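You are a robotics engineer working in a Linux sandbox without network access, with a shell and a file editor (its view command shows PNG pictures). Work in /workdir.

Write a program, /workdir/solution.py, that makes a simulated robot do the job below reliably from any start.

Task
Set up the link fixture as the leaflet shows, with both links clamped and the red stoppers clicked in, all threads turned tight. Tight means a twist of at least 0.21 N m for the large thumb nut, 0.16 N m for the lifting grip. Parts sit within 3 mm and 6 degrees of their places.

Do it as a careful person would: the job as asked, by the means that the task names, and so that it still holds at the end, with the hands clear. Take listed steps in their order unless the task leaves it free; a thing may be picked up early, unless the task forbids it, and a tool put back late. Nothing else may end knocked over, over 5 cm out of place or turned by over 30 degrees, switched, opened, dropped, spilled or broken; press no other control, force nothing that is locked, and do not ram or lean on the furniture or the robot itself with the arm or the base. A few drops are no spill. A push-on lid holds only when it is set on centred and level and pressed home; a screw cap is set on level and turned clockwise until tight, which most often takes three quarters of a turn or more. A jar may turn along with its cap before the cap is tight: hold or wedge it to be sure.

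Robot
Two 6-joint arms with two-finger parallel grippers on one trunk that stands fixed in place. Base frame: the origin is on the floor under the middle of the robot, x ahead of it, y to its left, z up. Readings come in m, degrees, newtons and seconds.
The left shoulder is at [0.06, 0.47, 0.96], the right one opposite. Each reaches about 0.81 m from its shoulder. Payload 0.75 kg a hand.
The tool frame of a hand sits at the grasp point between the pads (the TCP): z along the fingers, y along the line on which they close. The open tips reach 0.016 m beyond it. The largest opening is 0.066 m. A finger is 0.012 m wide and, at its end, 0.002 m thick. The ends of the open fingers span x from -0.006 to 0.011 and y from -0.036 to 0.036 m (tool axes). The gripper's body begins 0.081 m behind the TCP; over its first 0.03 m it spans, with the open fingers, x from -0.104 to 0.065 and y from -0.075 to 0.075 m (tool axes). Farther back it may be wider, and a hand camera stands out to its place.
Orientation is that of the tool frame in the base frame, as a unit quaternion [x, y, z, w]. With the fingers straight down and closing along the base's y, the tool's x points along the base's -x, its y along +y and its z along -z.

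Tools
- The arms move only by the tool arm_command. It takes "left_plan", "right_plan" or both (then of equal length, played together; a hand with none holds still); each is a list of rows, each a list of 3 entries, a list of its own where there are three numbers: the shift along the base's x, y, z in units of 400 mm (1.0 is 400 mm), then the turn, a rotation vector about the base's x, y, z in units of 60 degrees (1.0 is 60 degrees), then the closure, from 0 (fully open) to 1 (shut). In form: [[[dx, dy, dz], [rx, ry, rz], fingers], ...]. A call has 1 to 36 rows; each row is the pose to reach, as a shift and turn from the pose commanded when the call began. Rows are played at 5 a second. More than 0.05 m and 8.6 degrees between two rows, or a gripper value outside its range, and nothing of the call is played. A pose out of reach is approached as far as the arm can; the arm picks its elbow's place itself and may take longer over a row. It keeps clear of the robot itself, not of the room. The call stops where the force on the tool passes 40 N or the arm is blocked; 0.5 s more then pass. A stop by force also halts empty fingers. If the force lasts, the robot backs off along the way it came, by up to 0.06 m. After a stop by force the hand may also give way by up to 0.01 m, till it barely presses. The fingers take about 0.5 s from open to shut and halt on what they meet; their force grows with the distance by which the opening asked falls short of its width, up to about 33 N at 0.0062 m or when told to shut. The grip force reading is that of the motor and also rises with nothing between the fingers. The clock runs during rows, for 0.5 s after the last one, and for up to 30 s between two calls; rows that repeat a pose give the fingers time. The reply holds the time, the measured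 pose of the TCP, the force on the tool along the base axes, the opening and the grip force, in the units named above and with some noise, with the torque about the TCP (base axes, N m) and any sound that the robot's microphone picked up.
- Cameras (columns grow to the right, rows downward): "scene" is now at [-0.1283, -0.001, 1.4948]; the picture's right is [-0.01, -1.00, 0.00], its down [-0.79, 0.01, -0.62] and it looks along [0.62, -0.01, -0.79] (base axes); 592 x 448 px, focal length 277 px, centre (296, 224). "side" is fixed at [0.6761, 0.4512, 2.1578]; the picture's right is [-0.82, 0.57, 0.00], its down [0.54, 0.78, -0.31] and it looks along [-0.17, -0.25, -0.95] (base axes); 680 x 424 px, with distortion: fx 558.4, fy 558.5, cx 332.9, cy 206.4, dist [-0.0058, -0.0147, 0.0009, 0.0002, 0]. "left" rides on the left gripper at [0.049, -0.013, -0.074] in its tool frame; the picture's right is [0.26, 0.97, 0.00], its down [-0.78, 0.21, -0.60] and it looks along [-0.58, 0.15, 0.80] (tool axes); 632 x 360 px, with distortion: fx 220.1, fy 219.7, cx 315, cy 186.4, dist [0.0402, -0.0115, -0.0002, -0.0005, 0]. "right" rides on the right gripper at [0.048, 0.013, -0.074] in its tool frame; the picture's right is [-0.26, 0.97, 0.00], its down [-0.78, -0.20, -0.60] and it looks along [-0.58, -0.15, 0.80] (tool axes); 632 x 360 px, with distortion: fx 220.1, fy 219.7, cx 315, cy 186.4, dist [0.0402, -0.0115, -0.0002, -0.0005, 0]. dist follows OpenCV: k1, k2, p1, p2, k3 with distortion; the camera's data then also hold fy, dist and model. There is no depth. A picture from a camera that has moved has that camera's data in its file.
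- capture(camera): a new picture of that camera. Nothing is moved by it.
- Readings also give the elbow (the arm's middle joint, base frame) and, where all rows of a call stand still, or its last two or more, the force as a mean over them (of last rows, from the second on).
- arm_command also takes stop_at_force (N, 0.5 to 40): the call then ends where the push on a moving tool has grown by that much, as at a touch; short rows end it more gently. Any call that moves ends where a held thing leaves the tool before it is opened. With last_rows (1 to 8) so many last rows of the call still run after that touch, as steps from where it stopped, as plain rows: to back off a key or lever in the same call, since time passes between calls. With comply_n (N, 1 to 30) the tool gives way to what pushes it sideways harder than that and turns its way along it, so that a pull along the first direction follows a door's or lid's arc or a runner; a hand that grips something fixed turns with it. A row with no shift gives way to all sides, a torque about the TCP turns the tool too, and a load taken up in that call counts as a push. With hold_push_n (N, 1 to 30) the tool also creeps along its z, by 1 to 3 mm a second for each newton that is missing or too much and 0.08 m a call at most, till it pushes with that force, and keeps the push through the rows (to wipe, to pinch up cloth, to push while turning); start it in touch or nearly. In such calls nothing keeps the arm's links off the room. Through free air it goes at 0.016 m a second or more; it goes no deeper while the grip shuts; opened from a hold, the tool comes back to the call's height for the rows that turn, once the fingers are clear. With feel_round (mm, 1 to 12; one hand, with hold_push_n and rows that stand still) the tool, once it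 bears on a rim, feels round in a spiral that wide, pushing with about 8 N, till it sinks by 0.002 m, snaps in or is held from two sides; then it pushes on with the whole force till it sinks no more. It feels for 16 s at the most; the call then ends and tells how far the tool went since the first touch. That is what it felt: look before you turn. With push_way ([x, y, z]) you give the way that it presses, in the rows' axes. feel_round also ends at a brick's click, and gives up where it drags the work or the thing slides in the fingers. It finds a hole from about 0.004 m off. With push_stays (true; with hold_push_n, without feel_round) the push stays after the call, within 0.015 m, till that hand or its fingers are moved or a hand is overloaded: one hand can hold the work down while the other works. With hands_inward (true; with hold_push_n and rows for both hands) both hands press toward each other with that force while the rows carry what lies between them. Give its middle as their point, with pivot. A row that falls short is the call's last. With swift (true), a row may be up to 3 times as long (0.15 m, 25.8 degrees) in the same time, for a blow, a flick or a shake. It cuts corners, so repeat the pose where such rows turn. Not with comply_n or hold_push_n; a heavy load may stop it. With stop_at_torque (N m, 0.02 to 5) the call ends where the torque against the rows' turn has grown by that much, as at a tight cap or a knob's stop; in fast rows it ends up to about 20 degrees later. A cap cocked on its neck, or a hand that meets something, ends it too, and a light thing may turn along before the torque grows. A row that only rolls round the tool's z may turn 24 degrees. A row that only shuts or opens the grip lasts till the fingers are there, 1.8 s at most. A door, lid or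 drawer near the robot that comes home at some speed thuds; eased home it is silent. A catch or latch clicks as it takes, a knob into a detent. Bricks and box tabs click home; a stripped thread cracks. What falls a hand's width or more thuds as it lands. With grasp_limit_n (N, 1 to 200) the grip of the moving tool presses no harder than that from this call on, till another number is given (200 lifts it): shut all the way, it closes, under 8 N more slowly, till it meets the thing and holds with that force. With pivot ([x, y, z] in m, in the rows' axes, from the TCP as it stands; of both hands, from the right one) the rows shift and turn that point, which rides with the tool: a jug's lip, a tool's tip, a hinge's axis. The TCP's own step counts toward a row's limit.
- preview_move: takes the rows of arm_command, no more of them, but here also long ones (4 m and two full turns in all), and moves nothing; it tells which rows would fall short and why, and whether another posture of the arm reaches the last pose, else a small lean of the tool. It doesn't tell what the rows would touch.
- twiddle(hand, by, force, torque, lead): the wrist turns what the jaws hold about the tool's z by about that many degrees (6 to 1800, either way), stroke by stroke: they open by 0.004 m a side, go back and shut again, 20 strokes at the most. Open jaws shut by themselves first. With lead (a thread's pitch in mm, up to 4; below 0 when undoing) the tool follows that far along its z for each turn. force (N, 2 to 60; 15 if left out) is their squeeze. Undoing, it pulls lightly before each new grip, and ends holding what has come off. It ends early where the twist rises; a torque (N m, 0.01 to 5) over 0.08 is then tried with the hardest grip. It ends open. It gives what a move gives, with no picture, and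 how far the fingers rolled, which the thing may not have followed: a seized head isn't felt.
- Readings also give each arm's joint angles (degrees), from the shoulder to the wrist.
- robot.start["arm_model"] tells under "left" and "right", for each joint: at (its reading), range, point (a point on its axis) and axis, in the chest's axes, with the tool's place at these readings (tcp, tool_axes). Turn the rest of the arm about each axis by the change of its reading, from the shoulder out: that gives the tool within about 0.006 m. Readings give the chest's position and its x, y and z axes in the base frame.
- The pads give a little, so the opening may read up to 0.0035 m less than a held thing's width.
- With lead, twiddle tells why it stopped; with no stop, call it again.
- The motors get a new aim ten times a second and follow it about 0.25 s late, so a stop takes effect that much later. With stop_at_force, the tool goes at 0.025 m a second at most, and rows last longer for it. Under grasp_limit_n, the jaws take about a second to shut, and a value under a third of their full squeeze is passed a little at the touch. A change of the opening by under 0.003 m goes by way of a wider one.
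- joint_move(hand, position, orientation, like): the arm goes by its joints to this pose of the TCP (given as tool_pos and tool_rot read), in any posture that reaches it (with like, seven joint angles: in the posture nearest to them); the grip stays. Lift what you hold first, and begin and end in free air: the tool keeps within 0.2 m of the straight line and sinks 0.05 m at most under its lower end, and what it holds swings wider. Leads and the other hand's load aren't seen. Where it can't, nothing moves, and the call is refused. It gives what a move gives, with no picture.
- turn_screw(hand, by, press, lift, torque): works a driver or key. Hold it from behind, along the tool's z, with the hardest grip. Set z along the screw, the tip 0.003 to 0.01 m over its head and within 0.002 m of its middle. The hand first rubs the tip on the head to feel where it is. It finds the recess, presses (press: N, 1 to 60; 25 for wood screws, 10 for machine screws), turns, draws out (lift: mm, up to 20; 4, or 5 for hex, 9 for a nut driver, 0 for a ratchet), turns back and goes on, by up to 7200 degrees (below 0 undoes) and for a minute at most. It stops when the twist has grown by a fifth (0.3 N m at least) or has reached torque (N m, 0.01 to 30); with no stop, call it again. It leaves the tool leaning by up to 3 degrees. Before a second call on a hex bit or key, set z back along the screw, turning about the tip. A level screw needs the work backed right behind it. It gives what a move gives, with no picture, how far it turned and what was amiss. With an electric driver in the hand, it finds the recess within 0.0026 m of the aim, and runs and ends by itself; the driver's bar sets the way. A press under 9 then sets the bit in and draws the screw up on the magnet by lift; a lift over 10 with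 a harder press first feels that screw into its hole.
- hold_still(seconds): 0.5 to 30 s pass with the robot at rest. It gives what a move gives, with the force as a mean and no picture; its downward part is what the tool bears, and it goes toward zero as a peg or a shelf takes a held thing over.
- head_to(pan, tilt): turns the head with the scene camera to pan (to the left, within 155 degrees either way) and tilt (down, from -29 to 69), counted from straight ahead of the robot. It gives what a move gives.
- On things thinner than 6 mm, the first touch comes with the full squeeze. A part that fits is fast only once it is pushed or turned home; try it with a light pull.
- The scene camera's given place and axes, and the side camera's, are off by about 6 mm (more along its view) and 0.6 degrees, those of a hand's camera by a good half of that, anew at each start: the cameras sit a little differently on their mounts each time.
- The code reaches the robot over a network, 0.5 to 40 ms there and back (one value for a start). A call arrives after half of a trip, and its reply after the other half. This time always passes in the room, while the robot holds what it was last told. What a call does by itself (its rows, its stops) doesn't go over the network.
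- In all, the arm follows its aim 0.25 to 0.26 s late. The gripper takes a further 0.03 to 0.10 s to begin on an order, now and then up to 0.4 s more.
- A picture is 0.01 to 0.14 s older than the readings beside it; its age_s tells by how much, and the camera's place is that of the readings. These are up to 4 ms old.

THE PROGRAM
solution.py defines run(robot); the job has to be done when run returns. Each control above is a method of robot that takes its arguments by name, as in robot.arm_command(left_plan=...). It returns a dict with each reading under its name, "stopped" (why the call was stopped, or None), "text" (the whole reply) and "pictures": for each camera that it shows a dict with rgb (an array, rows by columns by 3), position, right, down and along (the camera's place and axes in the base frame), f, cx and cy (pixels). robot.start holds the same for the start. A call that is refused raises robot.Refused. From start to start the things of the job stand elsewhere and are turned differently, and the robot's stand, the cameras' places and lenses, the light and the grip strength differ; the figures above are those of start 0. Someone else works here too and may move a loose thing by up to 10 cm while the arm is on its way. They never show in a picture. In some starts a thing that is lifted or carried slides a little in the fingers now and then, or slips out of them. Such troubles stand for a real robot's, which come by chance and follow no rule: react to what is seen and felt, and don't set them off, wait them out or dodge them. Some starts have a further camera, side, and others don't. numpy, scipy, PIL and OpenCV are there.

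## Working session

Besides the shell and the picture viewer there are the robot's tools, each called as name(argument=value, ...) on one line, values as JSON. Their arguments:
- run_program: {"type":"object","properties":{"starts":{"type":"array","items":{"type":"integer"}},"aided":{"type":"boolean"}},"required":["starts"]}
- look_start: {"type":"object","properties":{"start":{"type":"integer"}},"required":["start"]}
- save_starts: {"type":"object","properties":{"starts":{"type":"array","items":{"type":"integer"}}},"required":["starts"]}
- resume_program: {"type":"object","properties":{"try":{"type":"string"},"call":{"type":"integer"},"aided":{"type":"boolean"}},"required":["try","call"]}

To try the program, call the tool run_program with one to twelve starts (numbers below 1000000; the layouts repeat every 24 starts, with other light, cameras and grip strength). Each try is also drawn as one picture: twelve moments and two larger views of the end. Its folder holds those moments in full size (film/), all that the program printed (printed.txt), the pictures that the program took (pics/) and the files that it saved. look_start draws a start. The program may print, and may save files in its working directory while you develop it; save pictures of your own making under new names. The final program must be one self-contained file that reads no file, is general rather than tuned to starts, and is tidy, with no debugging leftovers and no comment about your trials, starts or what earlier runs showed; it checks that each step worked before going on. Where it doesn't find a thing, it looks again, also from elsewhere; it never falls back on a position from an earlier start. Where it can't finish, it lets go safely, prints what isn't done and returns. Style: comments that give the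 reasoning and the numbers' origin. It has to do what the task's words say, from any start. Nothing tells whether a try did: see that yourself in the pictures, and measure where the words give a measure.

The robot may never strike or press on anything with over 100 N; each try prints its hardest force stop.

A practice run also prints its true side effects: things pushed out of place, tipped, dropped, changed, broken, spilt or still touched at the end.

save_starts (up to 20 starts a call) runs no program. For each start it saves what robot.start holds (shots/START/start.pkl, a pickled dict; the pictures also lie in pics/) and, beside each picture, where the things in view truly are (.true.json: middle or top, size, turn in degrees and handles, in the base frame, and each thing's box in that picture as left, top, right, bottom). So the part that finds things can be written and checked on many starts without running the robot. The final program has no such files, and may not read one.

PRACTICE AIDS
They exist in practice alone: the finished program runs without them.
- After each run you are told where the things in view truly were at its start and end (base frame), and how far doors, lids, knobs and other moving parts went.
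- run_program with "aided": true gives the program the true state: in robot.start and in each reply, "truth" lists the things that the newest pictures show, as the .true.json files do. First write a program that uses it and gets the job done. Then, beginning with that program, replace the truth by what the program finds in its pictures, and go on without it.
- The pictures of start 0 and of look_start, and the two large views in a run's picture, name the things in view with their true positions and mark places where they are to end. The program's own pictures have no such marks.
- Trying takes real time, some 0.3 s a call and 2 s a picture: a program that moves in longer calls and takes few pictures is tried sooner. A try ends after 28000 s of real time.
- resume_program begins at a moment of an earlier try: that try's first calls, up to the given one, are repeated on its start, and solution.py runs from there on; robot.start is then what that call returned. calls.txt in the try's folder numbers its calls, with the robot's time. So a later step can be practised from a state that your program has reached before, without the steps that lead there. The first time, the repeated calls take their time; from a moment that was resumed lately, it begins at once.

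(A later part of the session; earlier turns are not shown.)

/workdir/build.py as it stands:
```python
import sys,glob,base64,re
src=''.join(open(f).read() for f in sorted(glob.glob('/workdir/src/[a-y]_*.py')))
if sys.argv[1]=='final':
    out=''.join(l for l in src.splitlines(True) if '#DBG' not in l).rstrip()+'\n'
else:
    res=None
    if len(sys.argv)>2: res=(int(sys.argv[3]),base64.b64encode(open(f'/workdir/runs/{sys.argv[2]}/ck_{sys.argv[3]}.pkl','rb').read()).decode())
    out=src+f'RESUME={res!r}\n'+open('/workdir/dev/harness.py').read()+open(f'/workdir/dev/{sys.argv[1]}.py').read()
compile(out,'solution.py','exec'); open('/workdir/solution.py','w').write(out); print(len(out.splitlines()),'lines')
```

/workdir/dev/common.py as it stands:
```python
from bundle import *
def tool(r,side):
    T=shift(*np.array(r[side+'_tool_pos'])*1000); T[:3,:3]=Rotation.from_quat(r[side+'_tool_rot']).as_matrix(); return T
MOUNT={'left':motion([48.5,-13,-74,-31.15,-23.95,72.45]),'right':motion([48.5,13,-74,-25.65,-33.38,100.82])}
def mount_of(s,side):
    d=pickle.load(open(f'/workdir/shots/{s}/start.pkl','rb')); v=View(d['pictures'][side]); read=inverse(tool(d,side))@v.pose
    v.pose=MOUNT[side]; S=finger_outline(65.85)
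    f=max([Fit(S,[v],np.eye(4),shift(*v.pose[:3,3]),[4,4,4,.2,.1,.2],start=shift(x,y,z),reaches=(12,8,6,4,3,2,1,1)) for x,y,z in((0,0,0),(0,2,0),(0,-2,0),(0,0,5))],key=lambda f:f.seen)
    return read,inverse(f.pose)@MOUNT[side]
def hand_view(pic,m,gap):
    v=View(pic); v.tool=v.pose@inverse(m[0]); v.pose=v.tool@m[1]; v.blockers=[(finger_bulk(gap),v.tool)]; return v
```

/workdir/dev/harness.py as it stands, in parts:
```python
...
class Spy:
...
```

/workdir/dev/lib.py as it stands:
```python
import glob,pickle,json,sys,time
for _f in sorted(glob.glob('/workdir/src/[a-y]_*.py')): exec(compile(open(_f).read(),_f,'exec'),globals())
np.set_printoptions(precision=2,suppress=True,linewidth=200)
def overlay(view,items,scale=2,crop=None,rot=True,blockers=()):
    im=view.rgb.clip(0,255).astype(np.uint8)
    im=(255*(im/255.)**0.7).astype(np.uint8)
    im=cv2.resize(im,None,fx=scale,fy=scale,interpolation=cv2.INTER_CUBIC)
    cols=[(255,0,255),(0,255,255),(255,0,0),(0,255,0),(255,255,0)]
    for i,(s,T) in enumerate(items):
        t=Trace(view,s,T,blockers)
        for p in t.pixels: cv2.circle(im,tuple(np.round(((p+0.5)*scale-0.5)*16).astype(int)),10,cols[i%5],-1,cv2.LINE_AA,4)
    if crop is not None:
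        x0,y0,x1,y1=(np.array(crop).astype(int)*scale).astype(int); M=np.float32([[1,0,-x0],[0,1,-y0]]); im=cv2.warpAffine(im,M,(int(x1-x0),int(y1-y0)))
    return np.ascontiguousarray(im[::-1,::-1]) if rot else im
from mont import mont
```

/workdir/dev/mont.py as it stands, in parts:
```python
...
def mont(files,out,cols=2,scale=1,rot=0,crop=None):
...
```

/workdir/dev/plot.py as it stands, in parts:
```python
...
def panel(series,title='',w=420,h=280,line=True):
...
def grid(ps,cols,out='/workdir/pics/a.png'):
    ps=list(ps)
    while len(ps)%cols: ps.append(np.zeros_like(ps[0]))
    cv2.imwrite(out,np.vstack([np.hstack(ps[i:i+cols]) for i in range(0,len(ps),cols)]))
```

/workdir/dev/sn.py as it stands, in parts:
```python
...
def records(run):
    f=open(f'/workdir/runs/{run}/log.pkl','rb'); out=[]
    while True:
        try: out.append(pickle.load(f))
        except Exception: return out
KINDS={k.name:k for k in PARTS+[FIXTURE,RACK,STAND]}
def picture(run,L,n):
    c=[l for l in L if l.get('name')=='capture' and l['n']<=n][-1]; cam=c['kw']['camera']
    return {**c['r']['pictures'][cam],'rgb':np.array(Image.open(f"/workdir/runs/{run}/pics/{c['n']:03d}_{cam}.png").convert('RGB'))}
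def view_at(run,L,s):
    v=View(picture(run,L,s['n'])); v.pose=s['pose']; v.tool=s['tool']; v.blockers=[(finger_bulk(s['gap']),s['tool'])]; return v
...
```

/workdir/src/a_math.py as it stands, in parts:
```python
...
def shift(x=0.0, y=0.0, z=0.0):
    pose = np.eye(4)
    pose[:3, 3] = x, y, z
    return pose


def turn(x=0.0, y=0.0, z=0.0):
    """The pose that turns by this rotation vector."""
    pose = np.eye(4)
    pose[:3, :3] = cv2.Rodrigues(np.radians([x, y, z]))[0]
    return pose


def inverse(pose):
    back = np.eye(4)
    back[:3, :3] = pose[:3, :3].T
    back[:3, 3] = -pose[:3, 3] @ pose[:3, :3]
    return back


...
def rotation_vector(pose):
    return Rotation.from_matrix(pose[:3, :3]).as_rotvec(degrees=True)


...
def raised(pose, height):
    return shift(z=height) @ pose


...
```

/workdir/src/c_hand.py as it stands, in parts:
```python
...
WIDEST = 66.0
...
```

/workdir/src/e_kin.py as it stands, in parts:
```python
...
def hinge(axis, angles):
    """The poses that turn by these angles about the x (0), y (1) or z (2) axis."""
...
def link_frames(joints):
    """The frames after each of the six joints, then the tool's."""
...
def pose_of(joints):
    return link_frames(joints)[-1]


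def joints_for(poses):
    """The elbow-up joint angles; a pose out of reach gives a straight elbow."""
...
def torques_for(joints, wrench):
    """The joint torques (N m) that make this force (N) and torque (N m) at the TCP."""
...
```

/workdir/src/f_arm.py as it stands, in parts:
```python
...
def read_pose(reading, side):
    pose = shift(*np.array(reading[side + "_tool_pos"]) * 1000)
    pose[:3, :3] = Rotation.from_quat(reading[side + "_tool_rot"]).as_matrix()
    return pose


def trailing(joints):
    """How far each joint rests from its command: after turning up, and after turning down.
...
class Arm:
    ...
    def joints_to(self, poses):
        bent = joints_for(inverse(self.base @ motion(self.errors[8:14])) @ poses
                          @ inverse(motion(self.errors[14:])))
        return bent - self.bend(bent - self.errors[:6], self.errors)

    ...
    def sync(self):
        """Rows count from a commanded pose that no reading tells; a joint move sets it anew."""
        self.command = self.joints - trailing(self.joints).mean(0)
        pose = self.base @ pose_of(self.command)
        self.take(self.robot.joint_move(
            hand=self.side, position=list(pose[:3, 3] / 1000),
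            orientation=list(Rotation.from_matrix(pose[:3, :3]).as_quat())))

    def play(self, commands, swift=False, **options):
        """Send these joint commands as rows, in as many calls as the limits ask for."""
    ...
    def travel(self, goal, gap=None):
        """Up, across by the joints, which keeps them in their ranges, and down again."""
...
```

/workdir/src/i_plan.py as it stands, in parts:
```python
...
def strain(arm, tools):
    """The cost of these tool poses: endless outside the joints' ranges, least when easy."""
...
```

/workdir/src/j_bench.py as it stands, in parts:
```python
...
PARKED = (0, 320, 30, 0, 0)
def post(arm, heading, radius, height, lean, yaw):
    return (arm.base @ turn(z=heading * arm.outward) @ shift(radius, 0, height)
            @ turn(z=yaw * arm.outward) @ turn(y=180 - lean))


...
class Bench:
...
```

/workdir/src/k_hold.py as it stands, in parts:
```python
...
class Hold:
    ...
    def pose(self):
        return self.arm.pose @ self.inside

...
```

View /workdir/pics/a.png

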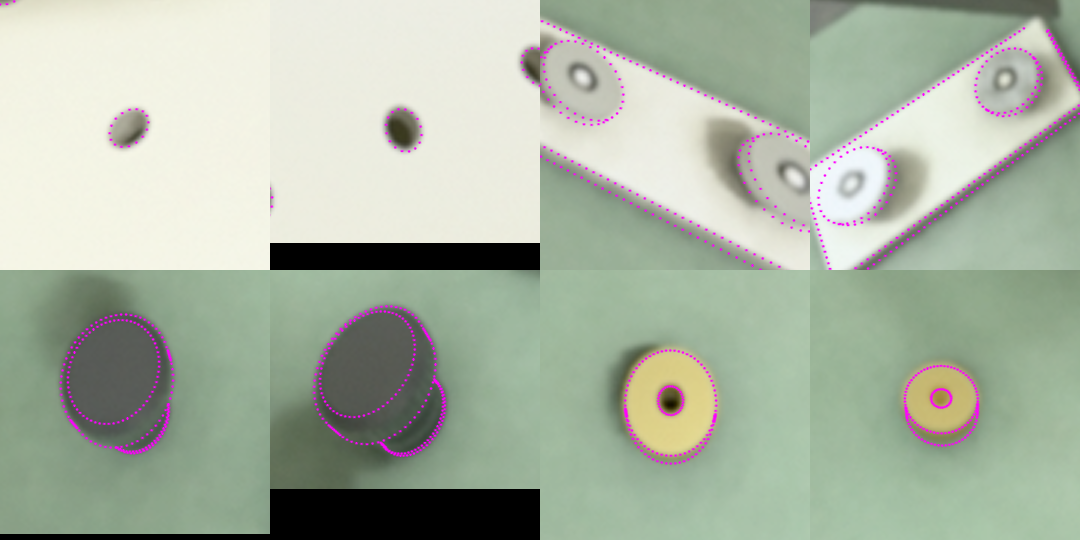

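```bash
cd /workdir/dev; export OMP_NUM_THREADS=1; rm -f ../pics/a.png; python - <<'EOF'
s=open('sn.py').read()
a=s.index('def picture'); b=s.index('def view_at')
s=s[:a]+'''def picfile(run,L,n):
    caps=[l for l in L if l.get('name')=='capture']; k=sum(l['n']<=n for l in caps)-1
    fs=sorted(glob.glob(f'/workdir/runs/{run}/pics/*.png'),key=lambda f:int(f.split('/')[-1].split('_')[0]))
    return caps[k],fs[len(fs)-len(caps)+k]
def picture(run,L,n):
    c,f=picfile(run,L,n)
    return {**c['r']['pictures'][c['kw']['camera']],'rgb':np.array(Image.open(f).convert('RGB'))}
'''+s[b:]
open('sn.py','w').write(s)
EOF
python - <<'EOF'
from sn import *
ims=[]
for run,ns in (('009_start14',(78,82)),('009_start0',(242,257))):
    L=records(run)
    for n in ns: ims.append(cv2.resize(picture(run,L,n)['rgb'][130:330,230:400][::-1,::-1],None,fx=1.9,fy=1.9,interpolation=cv2.INTER_CUBIC))
mont(ims,'/workdir/pics/a.png',cols=4)
EOF
```

```text
(no output)
```

View /workdir/pics/a.png

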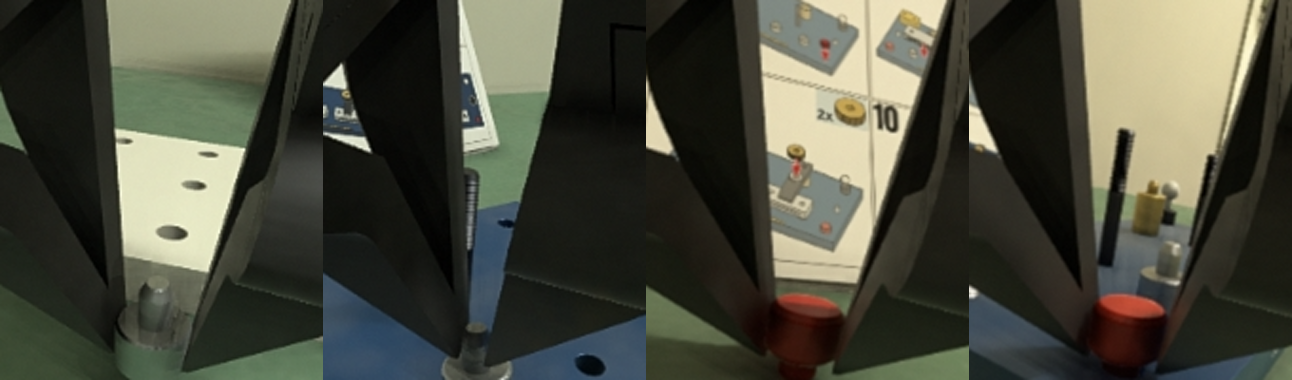

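```bash
cd /workdir/dev; export OMP_NUM_THREADS=1; cat > dyn6.py <<'EOF'
from sn import *
def calls(run):
    out=[]; C={}; last=None
    for l in records(run):
        if l.get('name') in (None,'capture'): continue
        kw=l.get('kw',{}); r=l['r']
        J=lambda r,s:joints_for(inverse(shift(60,470*(1 if s=='left' else -1),960))@read_pose(r,s))
        if l['name']=='joint_move':
            s=kw['hand']; C[s]=inverse(shift(60,470*(1 if s=='left' else -1),960))@read_pose({s+'_tool_pos':kw['position'],s+'_tool_rot':kw['orientation']},s)
        elif l['name']=='arm_command':
            s='left' if 'left_plan' in kw else 'right'; P=[C[s]]
            for m,t,_ in kw[s+'_plan']:
                p=turn(*np.array(t)*60)@C[s]; p[:3,3]=C[s][:3,3]+np.array(m)*400; P.append(p)
            C[s]=P[-1]
            out.append(dict(n=l['n'],side=s,c=joints_for(np.array(P)),q0=J(last,s),q=J(r,s),t0=last['time_s'],t=r['time_s'],stopped=r['stopped'],force=r[s+'_force'],gap=r[s+'_finger_gap']))
        last=r
    return out
if __name__=='__main__':
    for d in calls('009_start0'):
        if 170<=d['n']<=181 or 190<=d['n']<=197 or 235<=d['n']<=248:
            up,dn=trailing(d['q']); e=d['q']-d['c'][-1]
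            print(d['n'],len(d['c'])-1,'%.1f'%(d['t']-d['t0']),' | '.join('%6.2f %6.2f: %5.2f (%5.2f %5.2f)'%((d['c'][-1]-d['c'][max(0,len(d['c'])-4)])[k],(d['q']-d['q0'])[k],e[k],up[k],dn[k]) for k in (0,1,2,4)))
EOF
python dyn6.py
```

```text
170 16 3.7  -0.40  -4.66:  0.13 (-0.18  0.18) |   1.58  17.68: -0.23 ( 0.09  1.89) |   1.01  10.71: -0.07 (-0.08  0.75) |  -3.64 -39.88:  0.46 (-0.24  0.20)
172 8 2.2   0.00  -2.88: -0.01 (-0.18  0.18) |   4.28   9.82: -0.05 ( 0.14  1.95) |   0.97  -3.27:  0.26 (-0.08  0.68) |  -4.19  -5.03: -0.13 (-0.24  0.20)
173 7 2.0   0.07   0.09: -0.28 (-0.18  0.18) |   1.48   3.57:  0.07 ( 0.16  1.94) |  -0.51  -0.13:  0.40 (-0.08  0.64) |  -0.96  -2.11:  0.58 (-0.24  0.20)
175 5 1.6   0.17   0.38: -0.06 (-0.18  0.18) |   1.23   1.84:  0.17 ( 0.17  1.93) |   0.22   0.36: -0.07 (-0.08  0.61) |  -1.21  -1.70:  0.35 (-0.24  0.20)
176 2 1.1   0.00  -0.03: -0.08 (-0.18  0.18) |   0.00   0.02:  0.19 ( 0.17  1.93) |   0.00  -0.02: -0.09 (-0.08  0.61) |   0.00  -0.14:  0.21 (-0.24  0.20)
178 7 2.0  -0.00   0.06:  0.06 (-0.18  0.18) |  -2.11  -5.41:  1.93 ( 0.14  1.95) |  -0.27  -0.09:  0.97 (-0.08  0.68) |   1.75   4.07: -0.31 (-0.24  0.20)
179 25 5.6   0.08 -36.14:  0.09 (-0.18  0.18) |   2.42  39.29:  0.99 ( 0.28  3.12) |   2.78 -75.96: -0.79 (-0.08  1.00) |  -4.97  25.25:  0.52 (-0.23  0.21)
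180 5 1.5  -0.10   0.02:  0.23 (-0.18  0.18) |   0.41   1.34:  1.02 ( 0.28  3.11) |   0.67   0.44: -0.67 (-0.08  1.00) |  -1.23  -1.52:  0.55 (-0.23  0.21)
190 20 4.5   3.84  57.98: -0.09 (-0.18  0.18) |   2.42  36.70:  0.05 ( 0.20  2.60) |  -1.48 -22.56:  0.60 (-0.08  0.93) |  -2.64 -39.33:  0.88 (-0.23  0.21)
192 9 2.4  -0.03   0.14: -0.08 (-0.18  0.18) |   3.33  10.21:  0.04 ( 0.24  2.72) |   1.09  -7.17:  0.32 (-0.08  0.90) |  -4.43  -2.88:  0.28 (-0.23  0.21)
193 7 2.0  -0.03  -0.05:  0.19 (-0.18  0.18) |   1.08   2.82:  0.40 ( 0.24  2.72) |  -0.09  -0.68:  0.35 (-0.08  0.89) |  -1.10  -2.35:  0.67 (-0.23  0.21)
195 5 1.6  -0.28  -0.45:  0.15 (-0.18  0.18) |   0.57   1.26:  0.66 ( 0.25  2.70) |   0.74   0.90: -0.31 (-0.08  0.87) |  -1.43  -2.05:  0.33 (-0.23  0.21)
196 2 1.1   0.00  -0.00:  0.14 (-0.18  0.18) |   0.00  -0.02:  0.65 ( 0.25  2.70) |   0.00   0.17: -0.15 (-0.08  0.87) |   0.00  -0.27:  0.07 (-0.23  0.21)
235 19 4.3  -1.82 -25.91: -0.06 (-0.18  0.18) |   3.73  53.35:  0.49 ( 0.25  2.98) |  -3.16 -44.60:  0.96 (-0.08  1.05) |  -3.41 -47.88:  0.26 (-0.19  0.25)
237 11 3.1   0.05  -0.23: -0.06 (-0.18  0.18) |   3.61  17.96:  0.34 ( 0.29  3.20) |   0.51 -23.19:  0.71 (-0.08  1.08) |  -4.10   5.55:  0.03 (-0.19  0.25)
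238 6 1.7   0.09   0.21: -0.15 (-0.18  0.18) |   1.27   2.38:  0.17 ( 0.29  3.20) |  -0.76  -1.14:  1.35 (-0.08  1.08) |  -0.82  -2.03: -0.09 (-0.19  0.25)
240 5 1.6   0.05   0.20: -0.06 (-0.18  0.18) |   0.63   0.66:  0.03 ( 0.29  3.19) |   0.43   1.40:  0.64 (-0.08  1.06) |  -1.27  -1.97:  0.21 (-0.19  0.25)
241 2 1.1   0.00  -0.05: -0.11 (-0.18  0.18) |   0.00   0.06:  0.09 ( 0.29  3.18) |   0.00   0.25:  0.89 (-0.08  1.06) |   0.00  -0.54: -0.32 (-0.19  0.25)
243 7 2.0  -0.02   0.06:  0.10 (-0.18  0.18) |  -1.54  -4.09:  3.15 ( 0.29  3.19) |   0.31   1.10: -0.19 (-0.08  1.08) |   1.22   3.27:  0.27 (-0.19  0.25)
244 20 4.6   0.07  -2.76:  0.06 (-0.18  0.18) |   4.94 -28.46: -0.19 ( 0.21  2.37) |   0.44  55.43:  0.36 (-0.08  0.79) |  -2.70  -2.49:  0.22 (-0.22  0.22)
245 6 1.7   0.01  -0.03: -0.05 (-0.18  0.18) |   1.22   2.34:  0.12 ( 0.22  2.38) |  -0.34  -0.85:  0.59 (-0.08  0.78) |  -0.36  -0.80:  0.19 (-0.22  0.22)
247 8 2.2  -0.03  -0.26: -0.00 (-0.18  0.18) |   0.58   1.62:  0.12 ( 0.22  2.38) |  -0.12  -0.54:  0.57 (-0.08  0.76) |  -0.13  -0.38:  0.26 (-0.22  0.22)
248 5 1.6   0.12   0.04: -0.32 (-0.18  0.18) |   0.44   0.06: -0.37 ( 0.22  2.37) |   0.07   0.14: -0.06 (-0.08  0.76) |  -0.15  -0.13:  0.32 (-0.22  0.22)
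```

```bash
cd /workdir/dev; export OMP_NUM_THREADS=1; sed -i "s/force=r\[s+'_force'\],/force=r[s+'_force'],torque=r[s+'_torque'],/" dyn6.py; cat > dyn7.py <<'EOF'
from dyn6 import *
for run in ('009_start0','009_start3','009_start14'):
  D=[d for d in calls(run) if not d['stopped'] and d['side']=='left']
  q=np.array([d['q'] for d in D]); e=q-np.array([d['c'][-1] for d in D])
  tau=np.array([torques_for(d['q'],np.r_[d['force'],d['torque']]) for d in D])
  F=link_frames(q); lev=np.array([np.sum(F[k][:,:3,2]*F[0][:,:3,0],1) for k in (1,2,6)]).T
  R=[]
  for k in range(6):
    A=np.c_[tau[:,k],np.ones(len(q)),lev]; c=np.linalg.lstsq(A,e[:,k],rcond=None)[0]; R.append(e[:,k]-A@c)
    print(run,k,c,'sd e %.2f res %.2f'%(e[:,k].std(),R[-1].std()))
  if run=='009_start0':
    for d,t,r in zip(D,tau,np.array(R).T):
        if 170<=d['n']<=181 or 235<=d['n']<=248: print(d['n'],t,r)
EOF
python dyn7.py
```

```text
009_start0 0 [ 0.23 -0.13  0.05  0.08  0.04] sd e 0.19 res 0.15
009_start0 1 [ 0.25 -0.83 -1.03  2.61  1.14] sd e 1.16 res 0.79
009_start0 2 [0.19 0.09 0.06 0.17 0.29] sd e 0.58 res 0.47
009_start0 3 [ 1.04  0.74 -0.31 -0.57  0.23] sd e 0.46 res 0.34
009_start0 4 [ 0.    0.15  0.16 -0.22  0.36] sd e 0.35 res 0.34
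009_start0 5 [ 0.36 -0.43  0.35  0.22 -0.15] sd e 0.39 res 0.38
170 [ 0.37 -0.76 -0.84 -0.05 -0.21 -0.01] [ 0.1  -1.06 -0.23  0.69  0.32 -0.96]
172 [ 0.15 -0.71 -0.75 -0.08 -0.14  0.01] [ 0.   -0.52  0.09 -0.32 -0.31  0.51]
173 [ 0.02 -0.01  0.82  0.18  0.4   0.05] [-0.23 -0.38 -0.06  0.95  0.37 -1.07]
175 [-0.25 -0.57 -0.28 -0.08  0.1  -0.01] [ 0.05 -0.05 -0.32  0.35  0.13 -0.3 ]
176 [-0.07 -1.28 -1.35 -0.19 -0.21  0.02] [-0.02  0.14 -0.13  0.39 -0.   -0.14]
178 [-0.05  1.1   0.37  0.13 -0.19  0.06] [ 0.12  1.02  0.59 -0.56 -0.5   0.49]
179 [-0.23 -0.47 -0.57 -0.04 -0.33 -0.  ] [ 0.14 -0.06 -1.11 -0.22  0.3   0.16]
180 [ 0.69 -0.01 -0.25  0.16 -0.18 -0.03] [ 0.07 -0.11 -1.04 -0.63  0.32  0.24]
235 [-0.44  0.44  1.38 -0.    0.86  0.04] [ 0.04 -1.06  0.21 -0.09 -0.06  0.01]
237 [ 0.07 -0.72 -0.43  0.   -0.08 -0.01] [-0.08 -0.87  0.3   0.17 -0.29 -0.52]
238 [-0.5  -0.58  0.44 -0.09  0.61 -0.01] [-0.04 -1.05  0.76  0.32 -0.42 -0.34]
240 [-0.35 -1.51 -1.18 -0.07 -0.45  0.01] [ 0.01 -0.94  0.38 -0.43 -0.12  0.43]
241 [ 0.17 -3.15 -2.14 -0.05 -0.77 -0.02] [-0.16 -0.47  0.81  0.01 -0.66  0.14]
243 [-0.18 -0.2  -1.35 -0.07 -1.09 -0.01] [ 0.14  1.81 -0.43 -0.28 -0.06  0.57]
244 [-0.08 -1.3  -0.97 -0.16  0.04  0.04] [ 0.11 -0.67  0.16 -0.16 -0.06  0.48]
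245 [-0.15 -0.61  0.52  0.07  0.45  0.01] [ 0.02 -0.44  0.11  0.77 -0.1  -0.83]
247 [-0.45 -1.55  0.44  0.08  0.71  0.04] [ 0.13 -0.15  0.1  -0.54 -0.03  0.44]
248 [-1.94 -6.17 -3.01 -0.7   0.98  0.07] [ 0.15  0.49  0.14 -0.    0.02  0.51]
009_start3 0 [ 0.2   0.04 -0.06  0.05 -0.34] sd e 0.18 res 0.17
009_start3 1 [ 0.33 -0.99 -1.66  3.47  1.27] sd e 1.08 res 0.87
009_start3 2 [ 0.17  0.34  0.18 -0.36  0.06] sd e 0.34 res 0.27
009_start3 3 [-0.74  0.41  0.21 -0.61  0.16] sd e 0.30 res 0.28
009_start3 4 [ 0.04  0.18  0.11 -0.15  0.53] sd e 0.28 res 0.27
009_start3 5 [ 4.05 -0.17 -0.06  0.36 -0.82] sd e 0.38 res 0.34
009_start14 0 [-0.    0.62  0.1  -0.63 -0.46] sd e 0.19 res 0.18
009_start14 1 [ 0.17  0.34 -0.93  1.25  0.36] sd e 1.08 res 1.04
009_start14 2 [ 0.25 -0.66 -0.3   1.26  0.07] sd e 0.53 res 0.36
009_start14 3 [ 0.5  -0.75 -0.12  0.78  0.35] sd e 0.20 res 0.19
009_start14 4 [ 0.08  0.39 -0.63 -0.15  1.56] sd e 0.45 res 0.37
009_start14 5 [-4.25  0.54  0.09 -0.53 -0.29] sd e 0.30 res 0.28
```

```bash
cd /workdir/dev; export OMP_NUM_THREADS=1; cat > dyn8.py <<'EOF'
from dyn6 import *
D=calls('009_start0')
for d in D:
    if d['n'] in (172,173,175,176,179,180,238,240,241):
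        for k in ((1,2) if d['n']>176 else (3,4,5)): print(d['n'],k,'q0 %.2f'%(d['q0'][k]-d['c'][-1,k]),(d['c'][-9:,k]-d['c'][-1,k]),'q %.2f'%(d['q'][k]-d['c'][-1,k]))
# survey part: long moves
for run in ('009_start0','009_start3','009_start14'):
  for side in ('left','right'):
    R=[]
    for d in calls(run):
        if d['side']!=side or d['stopped'] or len(d['c'])<5 or pose_of(d['q'])[2,3]<-175: continue
        up,dn=trailing(d['q']); y=d['q0'].copy()
        for c in d['c'][1:]:
            u,w=trailing(c); y=np.clip(y,c+np.minimum(u,w),c+w)
        R.append(d['q']-y)
    R=np.array(R); print(run,side,len(R),R.mean(0),R.std(0))
EOF
python dyn8.py; cat dyn5.py | head -30
```

```text
172 3 q0 6.73 [5.82 6.73 6.73 6.73 7.39 4.92 2.6  0.   0.  ] q -0.14
172 4 q0 4.90 [4.44 4.92 4.92 4.92 6.87 4.19 2.04 0.   0.  ] q -0.13
172 5 q0 -9.12 [-7.98 -9.12 -9.12 -9.12 -8.41 -5.86 -3.07  0.    0.  ] q 0.38
173 3 q0 4.32 [4.47 3.96 3.33 2.53 1.71 0.86 0.   0.  ] q 1.41
173 4 q0 2.69 [2.81 2.38 1.97 1.46 0.96 0.47 0.   0.  ] q 0.58
173 5 q0 -4.75 [-5.13 -4.33 -3.64 -2.76 -1.86 -0.94  0.    0.  ] q -1.18
175 3 q0 4.94 [3.53 4.36 3.22 1.64 0.   0.  ] q 0.55
175 4 q0 2.05 [1.47 1.69 1.21 0.59 0.   0.  ] q 0.35
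175 5 q0 -4.07 [-2.9  -3.53 -2.61 -1.34  0.    0.  ] q -0.43
176 3 q0 0.55 [0. 0. 0.] q 0.48
176 4 q0 0.35 [0. 0. 0.] q 0.21
176 5 q0 -0.43 [0. 0. 0.] q -0.26
179 1 q0 -38.30 [-14.3  -11.53  -8.75  -5.97  -3.18  -2.42  -1.35   0.     0.  ] q 0.99
179 2 q0 75.17 [13.11  8.25  3.42 -1.38 -6.14 -2.78 -1.13  0.    0.  ] q -0.79
180 1 q0 -0.32 [-1.31 -0.56 -0.41 -0.21  0.    0.  ] q 1.02
180 2 q0 -1.11 [-0.32 -0.94 -0.67 -0.32  0.    0.  ] q -0.67
238 1 q0 -2.20 [-2.54 -2.37 -1.89 -1.27 -0.64  0.    0.  ] q 0.17
238 2 q0 2.48 [1.77 1.35 1.1  0.76 0.4  0.   0.  ] q 1.35
240 1 q0 -0.63 [-0.8  -0.85 -0.63 -0.32  0.    0.  ] q 0.03
240 2 q0 -0.76 [-2.1  -0.61 -0.43 -0.2   0.    0.  ] q 0.64
241 1 q0 0.03 [0. 0. 0.] q 0.09
241 2 q0 0.64 [0. 0. 0.] q 0.89
009_start0 left 62 [-0.02 -0.03 -0.01  0.02  0.1   0.02] [0.12 0.29 0.5  0.3  0.33 0.33]
009_start0 right 43 [-0.01 -0.01 -0.1   0.01  0.17  0.02] [0.13 0.3  0.53 0.24 0.34 0.31]
009_start3 left 41 [ 0.01  0.12 -0.19  0.03  0.18  0.  ] [0.13 0.22 0.35 0.29 0.26 0.34]
009_start3 right 17 [-0.03  0.01  0.08 -0.   -0.   -0.04] [0.14 0.19 0.45 0.15 0.34 0.19]
009_start14 left 23 [ 0.06 -0.05 -0.02 -0.03  0.08  0.08] [0.15 0.29 0.42 0.16 0.35 0.22]
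009_start14 right 17 [ 0.02  0.06 -0.01 -0.01  0.1   0.03] [0.15 0.36 0.53 0.26 0.32 0.23]
from common import *
from plot import *
R=[]
for run in sorted(glob.glob('../runs/008_*')):
  L=[l for l in pickle.load(open(f'{run}/log.pkl','rb')) if 'side' in l]
  for a,l in zip(L,L[1:]):
    if a['side']!=l['side']: continue
    side=l['side']; B=shift(-60,-470 if side=='left' else 470,-960); q=joints_for(B@tool(l['r'],side))
    R.append(np.r_[q,q-l['c'],l['c']-a['c'],['go','far','down','down2','up','jm'].index(l['kind']),int(run.split('start')[1]),side=='left'])
R=np.array(R); q,e,d,k=R[:,:6],R[:,6:12],R[:,12:18],R[:,18]
F=link_frames(q); rad=F[0][:,:3,0]
el,wr,tc=[np.sum(f[:,:3,3]*rad,1) for f in (F[2],F[3],F[6])]
ps=[panel([(x[k==i],e[k==i,j]) for i in range(5)],f'j{j}',line=False) for j,x in ((0,np.arcsinh(d[:,0]*10)),(1,wr),(2,np.arcsinh(d[:,2]*10)),(3,np.arcsinh(d[:,3]*10)),(4,np.arcsinh(d[:,4]*10)),(5,np.arcsinh(d[:,5]*10)))]
grid(ps,3)
ok=(k>=1)&(k<5)&(q[:,2]>33)
for j in range(6):
  for sg in (1,-1):
    m=ok&(sg*d[:,j]>[1,3,1.5,1.2,1.2,1.2][j]); 
    A=np.c_[np.ones(m.sum()),el[m]/300,(wr-el)[m]/300,(tc-wr)[m]/200][:,[[0],[1,2,3],[2,3],[0],[0,3],[0]][j]]
    x=np.linalg.lstsq(A,e[m,j],rcond=None)[0]; r=e[m,j]-A@x; g=R[m,19]*2+R[m,20]
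    print(j,sg,m.sum(),x,r.std().round(3),'between',np.std([r[g==i].mean() for i in np.unique(g)]).round(2))
m=ok&(k==2); P=pose_of(q); C=pose_of(q-e); E=np.einsum('nji,nj->ni',F[0][:,:3,:3],P[:,:3,3]-C[:,:3,3])
print(E[m].mean(0),E[m].std(0)); i=np.flatnonzero(m); print((E[i+1]-E[i]).mean(0),(E[i+1]-E[i]).std(0))
L=pickle.load(open('../runs/008_start6/log.pkl','rb'))
mont([l['r']['pictures'][l['cap']]['rgb'][::-1,::-1].copy() for l in L if l.get('cap')=='left'],'../pics/a.png',3,0.8)
```

```bash
cd /workdir/dev; export OMP_NUM_THREADS=1; cat plot.py | head -20; cat > dyn9.py <<'EOF'
from dyn6 import *
from plot import *
G=[]
for run in ('009_start0','009_start3','009_start14'):
  for side in ('left','right'):
    R=[]
    for d in calls(run):
        if d['side']!=side or d['stopped'] or len(d['c'])<5 or pose_of(d['q'])[2,3]<-182: continue
        y=d['q0'].copy()
        for c in d['c'][1:]:
            u,w=trailing(c); y=np.clip(y,c+np.minimum(u,w),c+w)
        R.append(np.r_[d['q'],d['q']-y,d['t']])
    G.append(np.array(R))
fs=np.arange(0.5,200,0.25); ps=[]
for k in range(6):
    P=[]
    for f in fs:
        num=den=0
        for g in G:
            r=g[:,6+k]-g[:,6+k].mean(); A=np.c_[np.sin(np.radians(f*g[:,k])),np.cos(np.radians(f*g[:,k]))]
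            num+=np.sum((r-A@np.linalg.lstsq(A,r,rcond=None)[0])**2); den+=np.sum(r*r)
        P.append(1-num/den)
    P=np.array(P); print(k,fs[P.argmax()],P.max().round(2),np.median(P).round(2))
for g in G[:3]:
    r=g[:,6:12]; print('lag1',[np.corrcoef(r[1:,k],r[:-1,k])[0,1].round(2) for k in range(6)])
print(np.corrcoef(np.vstack(G)[:,6:12].T))
# residual change against joint travel
for k in range(6):
    dq=np.abs(np.concatenate([np.diff(g[:,k]) for g in G])); dr=np.concatenate([np.diff(g[:,6+k]) for g in G])
    print(k,[(hi,int(((dq>=lo)&(dq<hi)).sum()),float(dr[(dq>=lo)&(dq<hi)].std().round(2))) for lo,hi in ((0,1),(1,3),(3,10),(10,200))])
EOF
python dyn9.py 2>&1 | grep -v Warn
```

```text
import numpy as np, cv2
COL=[(200,0,0),(0,0,220),(0,150,0),(200,0,200),(0,150,200),(150,150,0),(0,0,0),(120,120,120)]
def panel(series,title='',w=420,h=280,line=True):
    im=np.full((h,w,3),255,np.uint8)
    xs=np.concatenate([np.asarray(s[0],float) for s in series]); ys=np.concatenate([np.asarray(s[1],float) for s in series])
    x0,x1,y0,y1=xs.min(),xs.max()+1e-9,ys.min(),ys.max()+1e-9
    T=lambda x,y:(int(45+(x-x0)/(x1-x0)*(w-55)),int(h-20-(y-y0)/(y1-y0)*(h-40)))
    def ticks(a,b):
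        s=10**np.floor(np.log10((b-a)/2)); s*=1 if (b-a)/s<6 else 2 if (b-a)/s<12 else 5
        return np.arange(np.ceil(a/s),b/s)*s
    for y in ticks(y0,y1): cv2.line(im,T(x0,y),T(x1,y),(220,220,220)); cv2.putText(im,'%g'%round(y,4),(2,T(x0,y)[1]+4),0,0.35,(0,0,0))
    for x in ticks(x0,x1): cv2.line(im,T(x,y0),T(x,y1),(220,220,220)); cv2.putText(im,'%g'%round(x,4),(T(x,y0)[0]-8,h-5),0,0.35,(0,0,0))
    for i,s in enumerate(series):
        P=[T(x,y) for x,y in zip(s[0],s[1])]
        for p in P: cv2.circle(im,p,2,COL[i%8],-1)
        if line: cv2.polylines(im,[np.int32(P)],False,COL[i%8],1,cv2.LINE_AA)
    cv2.putText(im,title,(50,13),0,0.45,(0,0,0)); return im
def grid(ps,cols,out='/workdir/pics/a.png'):
    ps=list(ps)
    while len(ps)%cols: ps.append(np.zeros_like(ps[0]))
0 161.75 0.15 0.05
1 47.25 0.12 0.05
2 29.75 0.11 0.05
3 131.0 0.14 0.07
4 53.75 0.11 0.05
5 185.5 0.12 0.05
lag1 [np.float64(-0.02), np.float64(0.25), np.float64(-0.09), np.float64(-0.2), np.float64(-0.05), np.float64(-0.37)]
lag1 [np.float64(-0.1), np.float64(0.09), np.float64(-0.03), np.float64(-0.17), np.float64(0.02), np.float64(-0.18)]
lag1 [np.float64(0.05), np.float64(0.11), np.float64(-0.05), np.float64(0.08), np.float64(0.07), np.float64(-0.04)]
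[[ 1.    0.08 -0.02 -0.18  0.01  0.38]
 [ 0.08  1.   -0.61  0.06  0.36 -0.02]
 [-0.02 -0.61  1.   -0.01 -0.75  0.02]
 [-0.18  0.06 -0.01  1.    0.01 -0.71]
 [ 0.01  0.36 -0.75  0.01  1.   -0.05]
 [ 0.38 -0.02  0.02 -0.71 -0.05  1.  ]]
0 [(1, 89, 0.13), (3, 24, 0.21), (10, 23, 0.17), (200, 85, 0.21)]
1 [(1, 42, 0.43), (3, 46, 0.33), (10, 60, 0.35), (200, 73, 0.34)]
2 [(1, 70, 0.55), (3, 41, 0.7), (10, 26, 0.95), (200, 84, 0.58)]
3 [(1, 118, 0.35), (3, 38, 0.57), (10, 28, 0.35), (200, 37, 0.4)]
4 [(1, 19, 0.35), (3, 61, 0.49), (10, 79, 0.42), (200, 62, 0.45)]
5 [(1, 93, 0.45), (3, 26, 0.56), (10, 34, 0.68), (200, 68, 0.38)]
```

```bash
cd /workdir/dev; export OMP_NUM_THREADS=1; cat > dyn10.py <<'EOF'
from dyn6 import *
from plot import *
R=[]
for run in ('009_start0','009_start3','009_start14'):
    for d in calls(run):
        if d['stopped'] or len(d['c'])<5 or (pose_of(d['q'])[2,3]<-182 and d['gap']<0.025): continue
        y=d['q0'].copy()
        for c in d['c'][1:]:
            u,w=trailing(c); y=np.clip(y,c+np.minimum(u,w),c+w)
        W=hinge(2,-y[0]); P=W@pose_of(y); Q=W@pose_of(d['q']); C=W@pose_of(d['c'])
        df=lambda a,b:np.r_[(a-b)[:3,3],rotation_vector(a@inverse(b))]
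        R.append(np.r_[df(Q,P),df(C[-2],C[-3]),df(C[-1],C[0]),d['n'],df(Q,C[-1]),y[2]])
R=np.array(R); r=R[:,:6]
for name,m in (('survey',R[:,18]<70),('long',(R[:,18]>70)&(np.linalg.norm(R[:,12:15],axis=1)>50)),('short down',(R[:,18]>70)&(np.linalg.norm(R[:,12:15],axis=1)<50)&(R[:,8]<0)),('up',(R[:,18]>70)&(R[:,8]>3))):
    print(name,m.sum(),r[m].mean(0),r[m].std(0))
print(np.corrcoef(r.T))
m=(R[:,18]>70)&(R[:,8]<0)
grid([panel([(R[m,a],R[m,b])],t,w=330,h=240,line=False) for a,b,t in ((0,2,'z vs x'),(4,2,'z vs pitch'),(4,0,'x vs pitch'),(8,2,'z vs vz'),(12,0,'x vs total x'),(25,0,'x vs elbow'))],3)
EOF
python dyn10.py
```

```text
survey 99 [-0.17  0.07 -0.26 -0.02  0.06 -0.  ] [1.34 1.25 2.03 0.18 0.24 0.2 ]
long 68 [-0.33 -0.09  0.18  0.03  0.1  -0.04] [1.38 1.1  2.28 0.14 0.3  0.19]
short down 67 [-0.08 -0.14  0.41  0.02  0.08 -0.01] [1.13 0.66 2.58 0.14 0.33 0.17]
up 28 [ 0.6  -0.37  1.25  0.    0.01 -0.1 ] [1.32 0.82 2.68 0.14 0.4  0.17]
[[ 1.   -0.05  0.5  -0.04 -0.61 -0.02]
 [-0.05  1.   -0.15  0.27  0.16  0.22]
 [ 0.5  -0.15  1.   -0.11 -0.75 -0.07]
 [-0.04  0.27 -0.11  1.    0.08 -0.09]
 [-0.61  0.16 -0.75  0.08  1.    0.13]
 [-0.02  0.22 -0.07 -0.09  0.13  1.  ]]
```

View /workdir/pics/a.png

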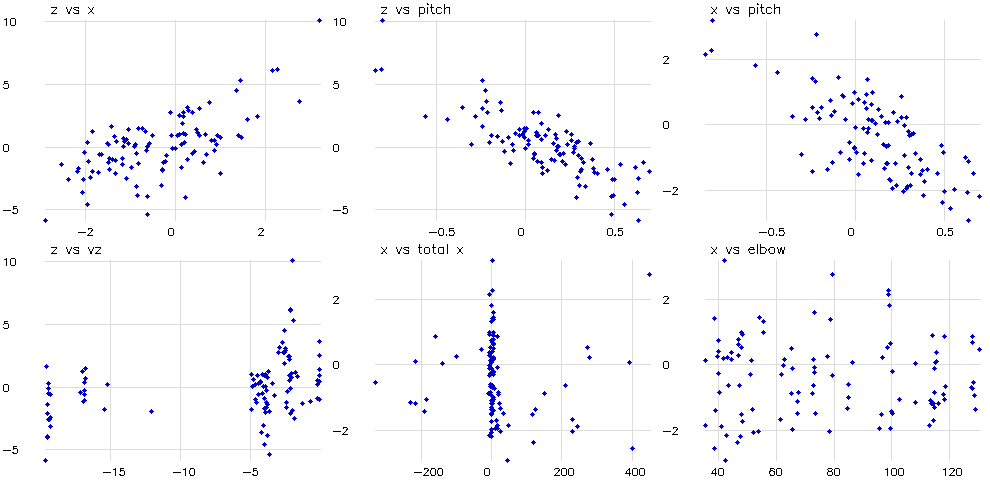

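```bash
cd /workdir/dev; export OMP_NUM_THREADS=1; rm ../pics/a.png; cat > dyn11.py <<'EOF'
from dyn6 import *
from plot import *
R=[]
for gi,run in enumerate(('009_start0','009_start3','009_start14')):
    say=open(f'../runs/{run}/say.txt').read().split('\n'); contact={int(l.split()[0]) for l in say if l and l.split()[2] in ('probe','stirred','lowered','push','down')}
    for d in calls(run):
        if d['stopped'] or len(d['c'])<5 or d['n'] in contact: continue
        y=d['q0'].copy(); run_=np.zeros(6)
        for c in d['c'][1:]:
            u,w=trailing(c); y2=np.clip(y,c+np.minimum(u,w),c+w); s=y2-y; run_=np.where(s*run_<0,s,run_+s); y=y2
        W=hinge(2,-y[0]); P=W@pose_of(y); Q=W@pose_of(d['q'])
        df=lambda a,b:np.r_[(a-b)[:3,3],rotation_vector(a@inverse(b))]
        R.append(np.r_[df(Q,P),run_,d['c'][-2]-d['c'][-3],d['q']-y,y,d['n'],gi*2+(d['side']=='right')])
R=np.array(R); r,run_,v,e,y=R[:,:6],R[:,6:12],R[:,12:18],R[:,18:24],R[:,24:30]; g=R[:,31]
h=lambda x:np.arcsinh(x*5)
if __name__=='__main__':
  grid([panel([(a[g==i],b[g==i]) for i in range(6)],t,w=380,h=250,line=False) for a,b,t in ((h(run_[:,2]),r[:,4],'pitch vs elbow run'),(h(v[:,2]),r[:,4],'pitch vs elbow v'),(h(v[:,4]),r[:,4],'pitch vs wrist v'),(h(run_[:,2]),e[:,2],'e2 vs run'),(h(run_[:,0]),e[:,0],'e0 vs run'),(h(v[:,4]),e[:,4],'e4 vs v'))],3)
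EOF
python dyn11.py
```

```text
(no output)
```

View /workdir/pics/a.png

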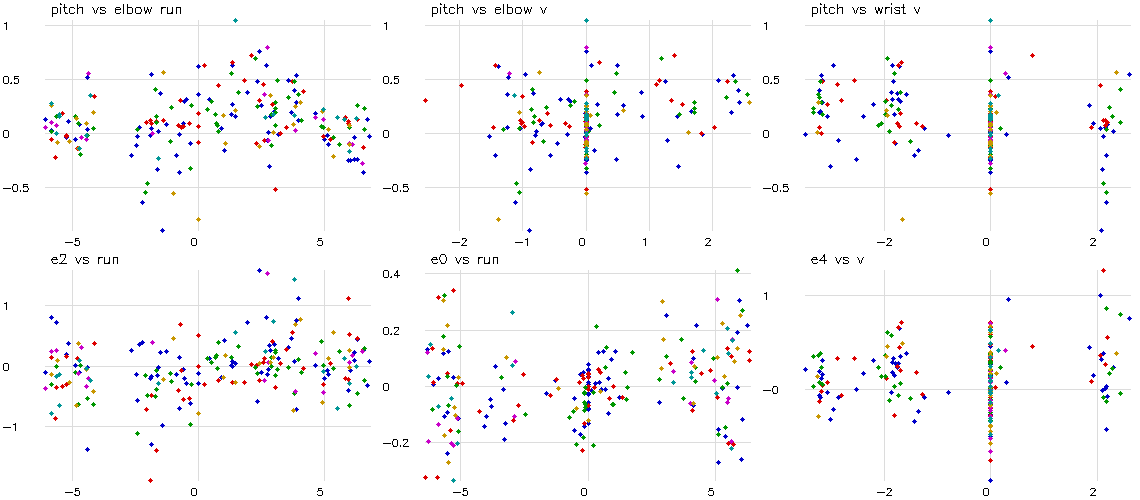

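```bash
cd /workdir/dev; export OMP_NUM_THREADS=1 OPENBLAS_NUM_THREADS=1; cat > dyn12.py <<'EOF'
from dyn6 import *
def dataset(runs):
  D=[]
  for gi,run in enumerate(runs):
    say=open(f'../runs/{run}/say.txt').read().split('\n'); contact={int(l.split()[0]) for l in say if len(l.split())>2 and l.split()[2] in ('probe','stirred','lowered','push','down')}
    for d in calls(run):
        if d['stopped'] or len(d['c'])<5 or d['n'] in contact: continue
        d['g']=gi*2+(d['side']=='right'); D.append(d)
  return D
D=dataset(('009_start0','009_start3','009_start14'))
N=14
C=np.array([np.vstack([np.repeat(d['c'][:1],N,0),d['c']])[-N:] for d in D]); Q=np.array([d['q'] for d in D])
short=np.array([len(d['c'])<=N for d in D]); Q0=np.array([d['q0'] for d in D]); n=np.array([d['n'] for d in D])
held=np.abs(C[:,-1]-C[:,-2]).sum(1)<1e-6
def levers(q):
    F=link_frames(q); return [np.sum(F[k][...,:3,2]*F[0][...,:3,0],-1) for k in (1,2,6)]
U,Fo,H=levers(C); one=np.ones_like(U)
def model(p):
    sag=np.stack([0*one,p[0]*U+p[1]*Fo+p[2]*H+p[3],p[4]*Fo+p[5]*H+p[6],0*one,p[7]*H+p[8],0*one],-1)
    f=np.stack([p[9]*one,p[10]*sag[...,1]+p[11],p[12]*sag[...,2]+p[13],p[14]*one,p[15]*one,p[16]*one],-1); f=np.abs(f)+1e-3
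    dl=np.exp(p[17:23])
    q=np.where(short[:,None],Q0,C[:,0]+sag[:,0]); z=np.clip((C[:,0]+sag[:,0]-q)/f[:,0],-1,1); q=C[:,0]+sag[:,0]-f[:,0]*z
    for i in range(1,N):
        u=C[:,i]+sag[:,i]-q-f[:,i]*z; s=np.sign(u); a=f[:,i]*(1-s*z); u=np.abs(u); x=np.maximum(u-a,0)
        for _ in range(6): E=np.exp(-x/dl); x=x-(x+a*(1-E)-u)/(1+a*E/dl)
        q=q+s*x; z=s+(z-s)*np.exp(-x/dl)
    return q+p[23:29]*(C[:,-2]-C[:,-3]).clip(-1,1)
W=hinge(2,-Q[:,0]); PQ=W@pose_of(Q)
def cart(p):
    P=W@pose_of(model(p)); return np.c_[(PQ-P)[:,:3,3],Rotation.from_matrix(PQ[:,:3,:3]@P[:,:3,:3].transpose(0,2,1)).as_rotvec(degrees=True)]
p0=np.r_[.85,.86,.17,0,.45,.18,-.04,.14,-.06,.18,.8,.1,1,.08,.21,.22,.25,np.log([.1]*6),np.zeros(6)]
small=short&held&(n>70)&(np.abs(C[:,-1]-C[:,0]).max(1)<8)
if __name__=='__main__':
  p=least_squares(lambda p:np.r_[(cart(p)/(.7,.6,1,.15,.15,.15)*np.where(small,1,.5)[:,None])[held].ravel(),(p-p0)*np.r_[[4]*17,[.5]*6,[4]*6]],p0,loss='soft_l1',max_nfev=30).x
  print(p[:17],np.exp(p[17:23]),p[23:]); r=cart(p); print(small.sum(),r[small].std(0),r[held&~small].std(0)); print((Q-model(p))[small].std(0)); print(np.corrcoef(r[small].T))
EOF
python dyn12.py
```

```text
[ 1.13  0.7   0.1  -0.    0.13  0.05  0.25  0.31 -0.    0.14  0.45  0.47  0.87  0.01  0.12  0.18  0.12] [0.05 0.19 0.02 0.25 0.1  0.14] [-0.13 -0.1  -0.05 -0.16 -0.08 -0.12]
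67 [0.89 0.53 2.09 0.15 0.27 0.16] [1.19 1.1  1.55 0.13 0.17 0.15]
[0.07 0.25 0.37 0.31 0.32 0.34]
[[ 1.   -0.18  0.63 -0.22 -0.64  0.09]
 [-0.18  1.   -0.35  0.39  0.25  0.19]
 [ 0.63 -0.35  1.   -0.23 -0.77 -0.02]
 [-0.22  0.39 -0.23  1.    0.11  0.09]
 [-0.64  0.25 -0.77  0.11  1.    0.05]
 [ 0.09  0.19 -0.02  0.09  0.05  1.  ]]
```

```bash
cd /workdir; cat > dev/exp10.py <<'EOF'
def run(robot):
    robot=Spy(robot); bench=Bench(robot); start=int(os.getcwd().split('start')[-1]); rng=np.random.default_rng(start); R=[]
    for arm in bench.arms: arm.sync(); arm.travel(post(arm,*PARKED),gap=WIDEST)
    arm=bench.arms[start%2]
    def ramp(c,n,hold=1): arm.play(list(np.linspace(arm.command,c,n+1)[1:])+[c]*hold)
    for i in range(7):
        while True:
            goal=post(arm,rng.uniform(-55,-35),rng.uniform(400,720),-100,rng.uniform(5,45),rng.uniform(-50,50)); q=arm.joints_to(goal)
            if np.isfinite(strain(arm,goal)) and goal[0,3]<600: break
        W=hinge(2,-q[0]); J=lambda h:arm.joints_to(raised(goal,h))
        def rec(tag): R.append((tag,i,np.r_[W[:3,:3]@(arm.pose-goal)[:3,3],rotation_vector(W@arm.pose@inverse(W@goal))],q,arm.joints,arm.command))
        def lead(q,s): u,d=trailing(q); return q-(u+d)/2-np.array(s)*(u-d)/2
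        arm.travel(raised(goal,35))
        # S2 twice: plain plumb descent, no jumps
        s=np.array([0,1,0,0,-1,0.])
        for rep in range(2):
            arm.play([lead(J(40),-s)]*2+[lead(J(h),s) for h in (30,20,14,8,8)]); rec('2pre%d'%rep)
            ramp(arm.command+q-arm.joints,3); rec('2end%d'%rep)
        # S3: all joints run one way
        for tag,out in (('3in',1),('3out',-1)):
            d=q-J(4); d[0]=0.12*rng.choice([-1,1]); d[2]=0.4*out; d[1]=max(d[1],0.3); d[3]=0.3*np.sign(d[3]); d[5]=0.3*np.sign(d[5]); d[4]=-0.4
            s=np.sign(d)
            arm.play([lead(J(40),[0,-1,0,0,0,0])]*2+[lead(q-k*d,s) for k in (6,4.5,3,2,1.3,1.3)]); rec(tag+'pre')
            ramp(arm.command+q-arm.joints,2); rec(tag+'end')
        # S4: dither
        amp=np.array([.35,0,.9,.4,0,.4]); s=np.array([0,1,0,0,-1,0.])
        arm.play([lead(J(40),-s)]*2+[lead(J(h),s)+amp*a for h,a in zip((30,22,16,12,9,8,8,8),(1,-1,.75,-.55,.35,-.2,0,0))]); rec('4pre')
        c0=arm.command; c1=c0+q-arm.joints
        arm.play([c0+(c1-c0)*t+amp*a for t,a in zip((.2,.4,.6,.8,1,1,1),(.8,-.6,.45,-.3,.15,0,0))]); rec('4end')
        arm.play([arm.command]*3); rec('4still')
    pickle.dump(R,open('res.pkl','wb'))
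EOF
python build.py exp10
```

```text
1538 lines
```

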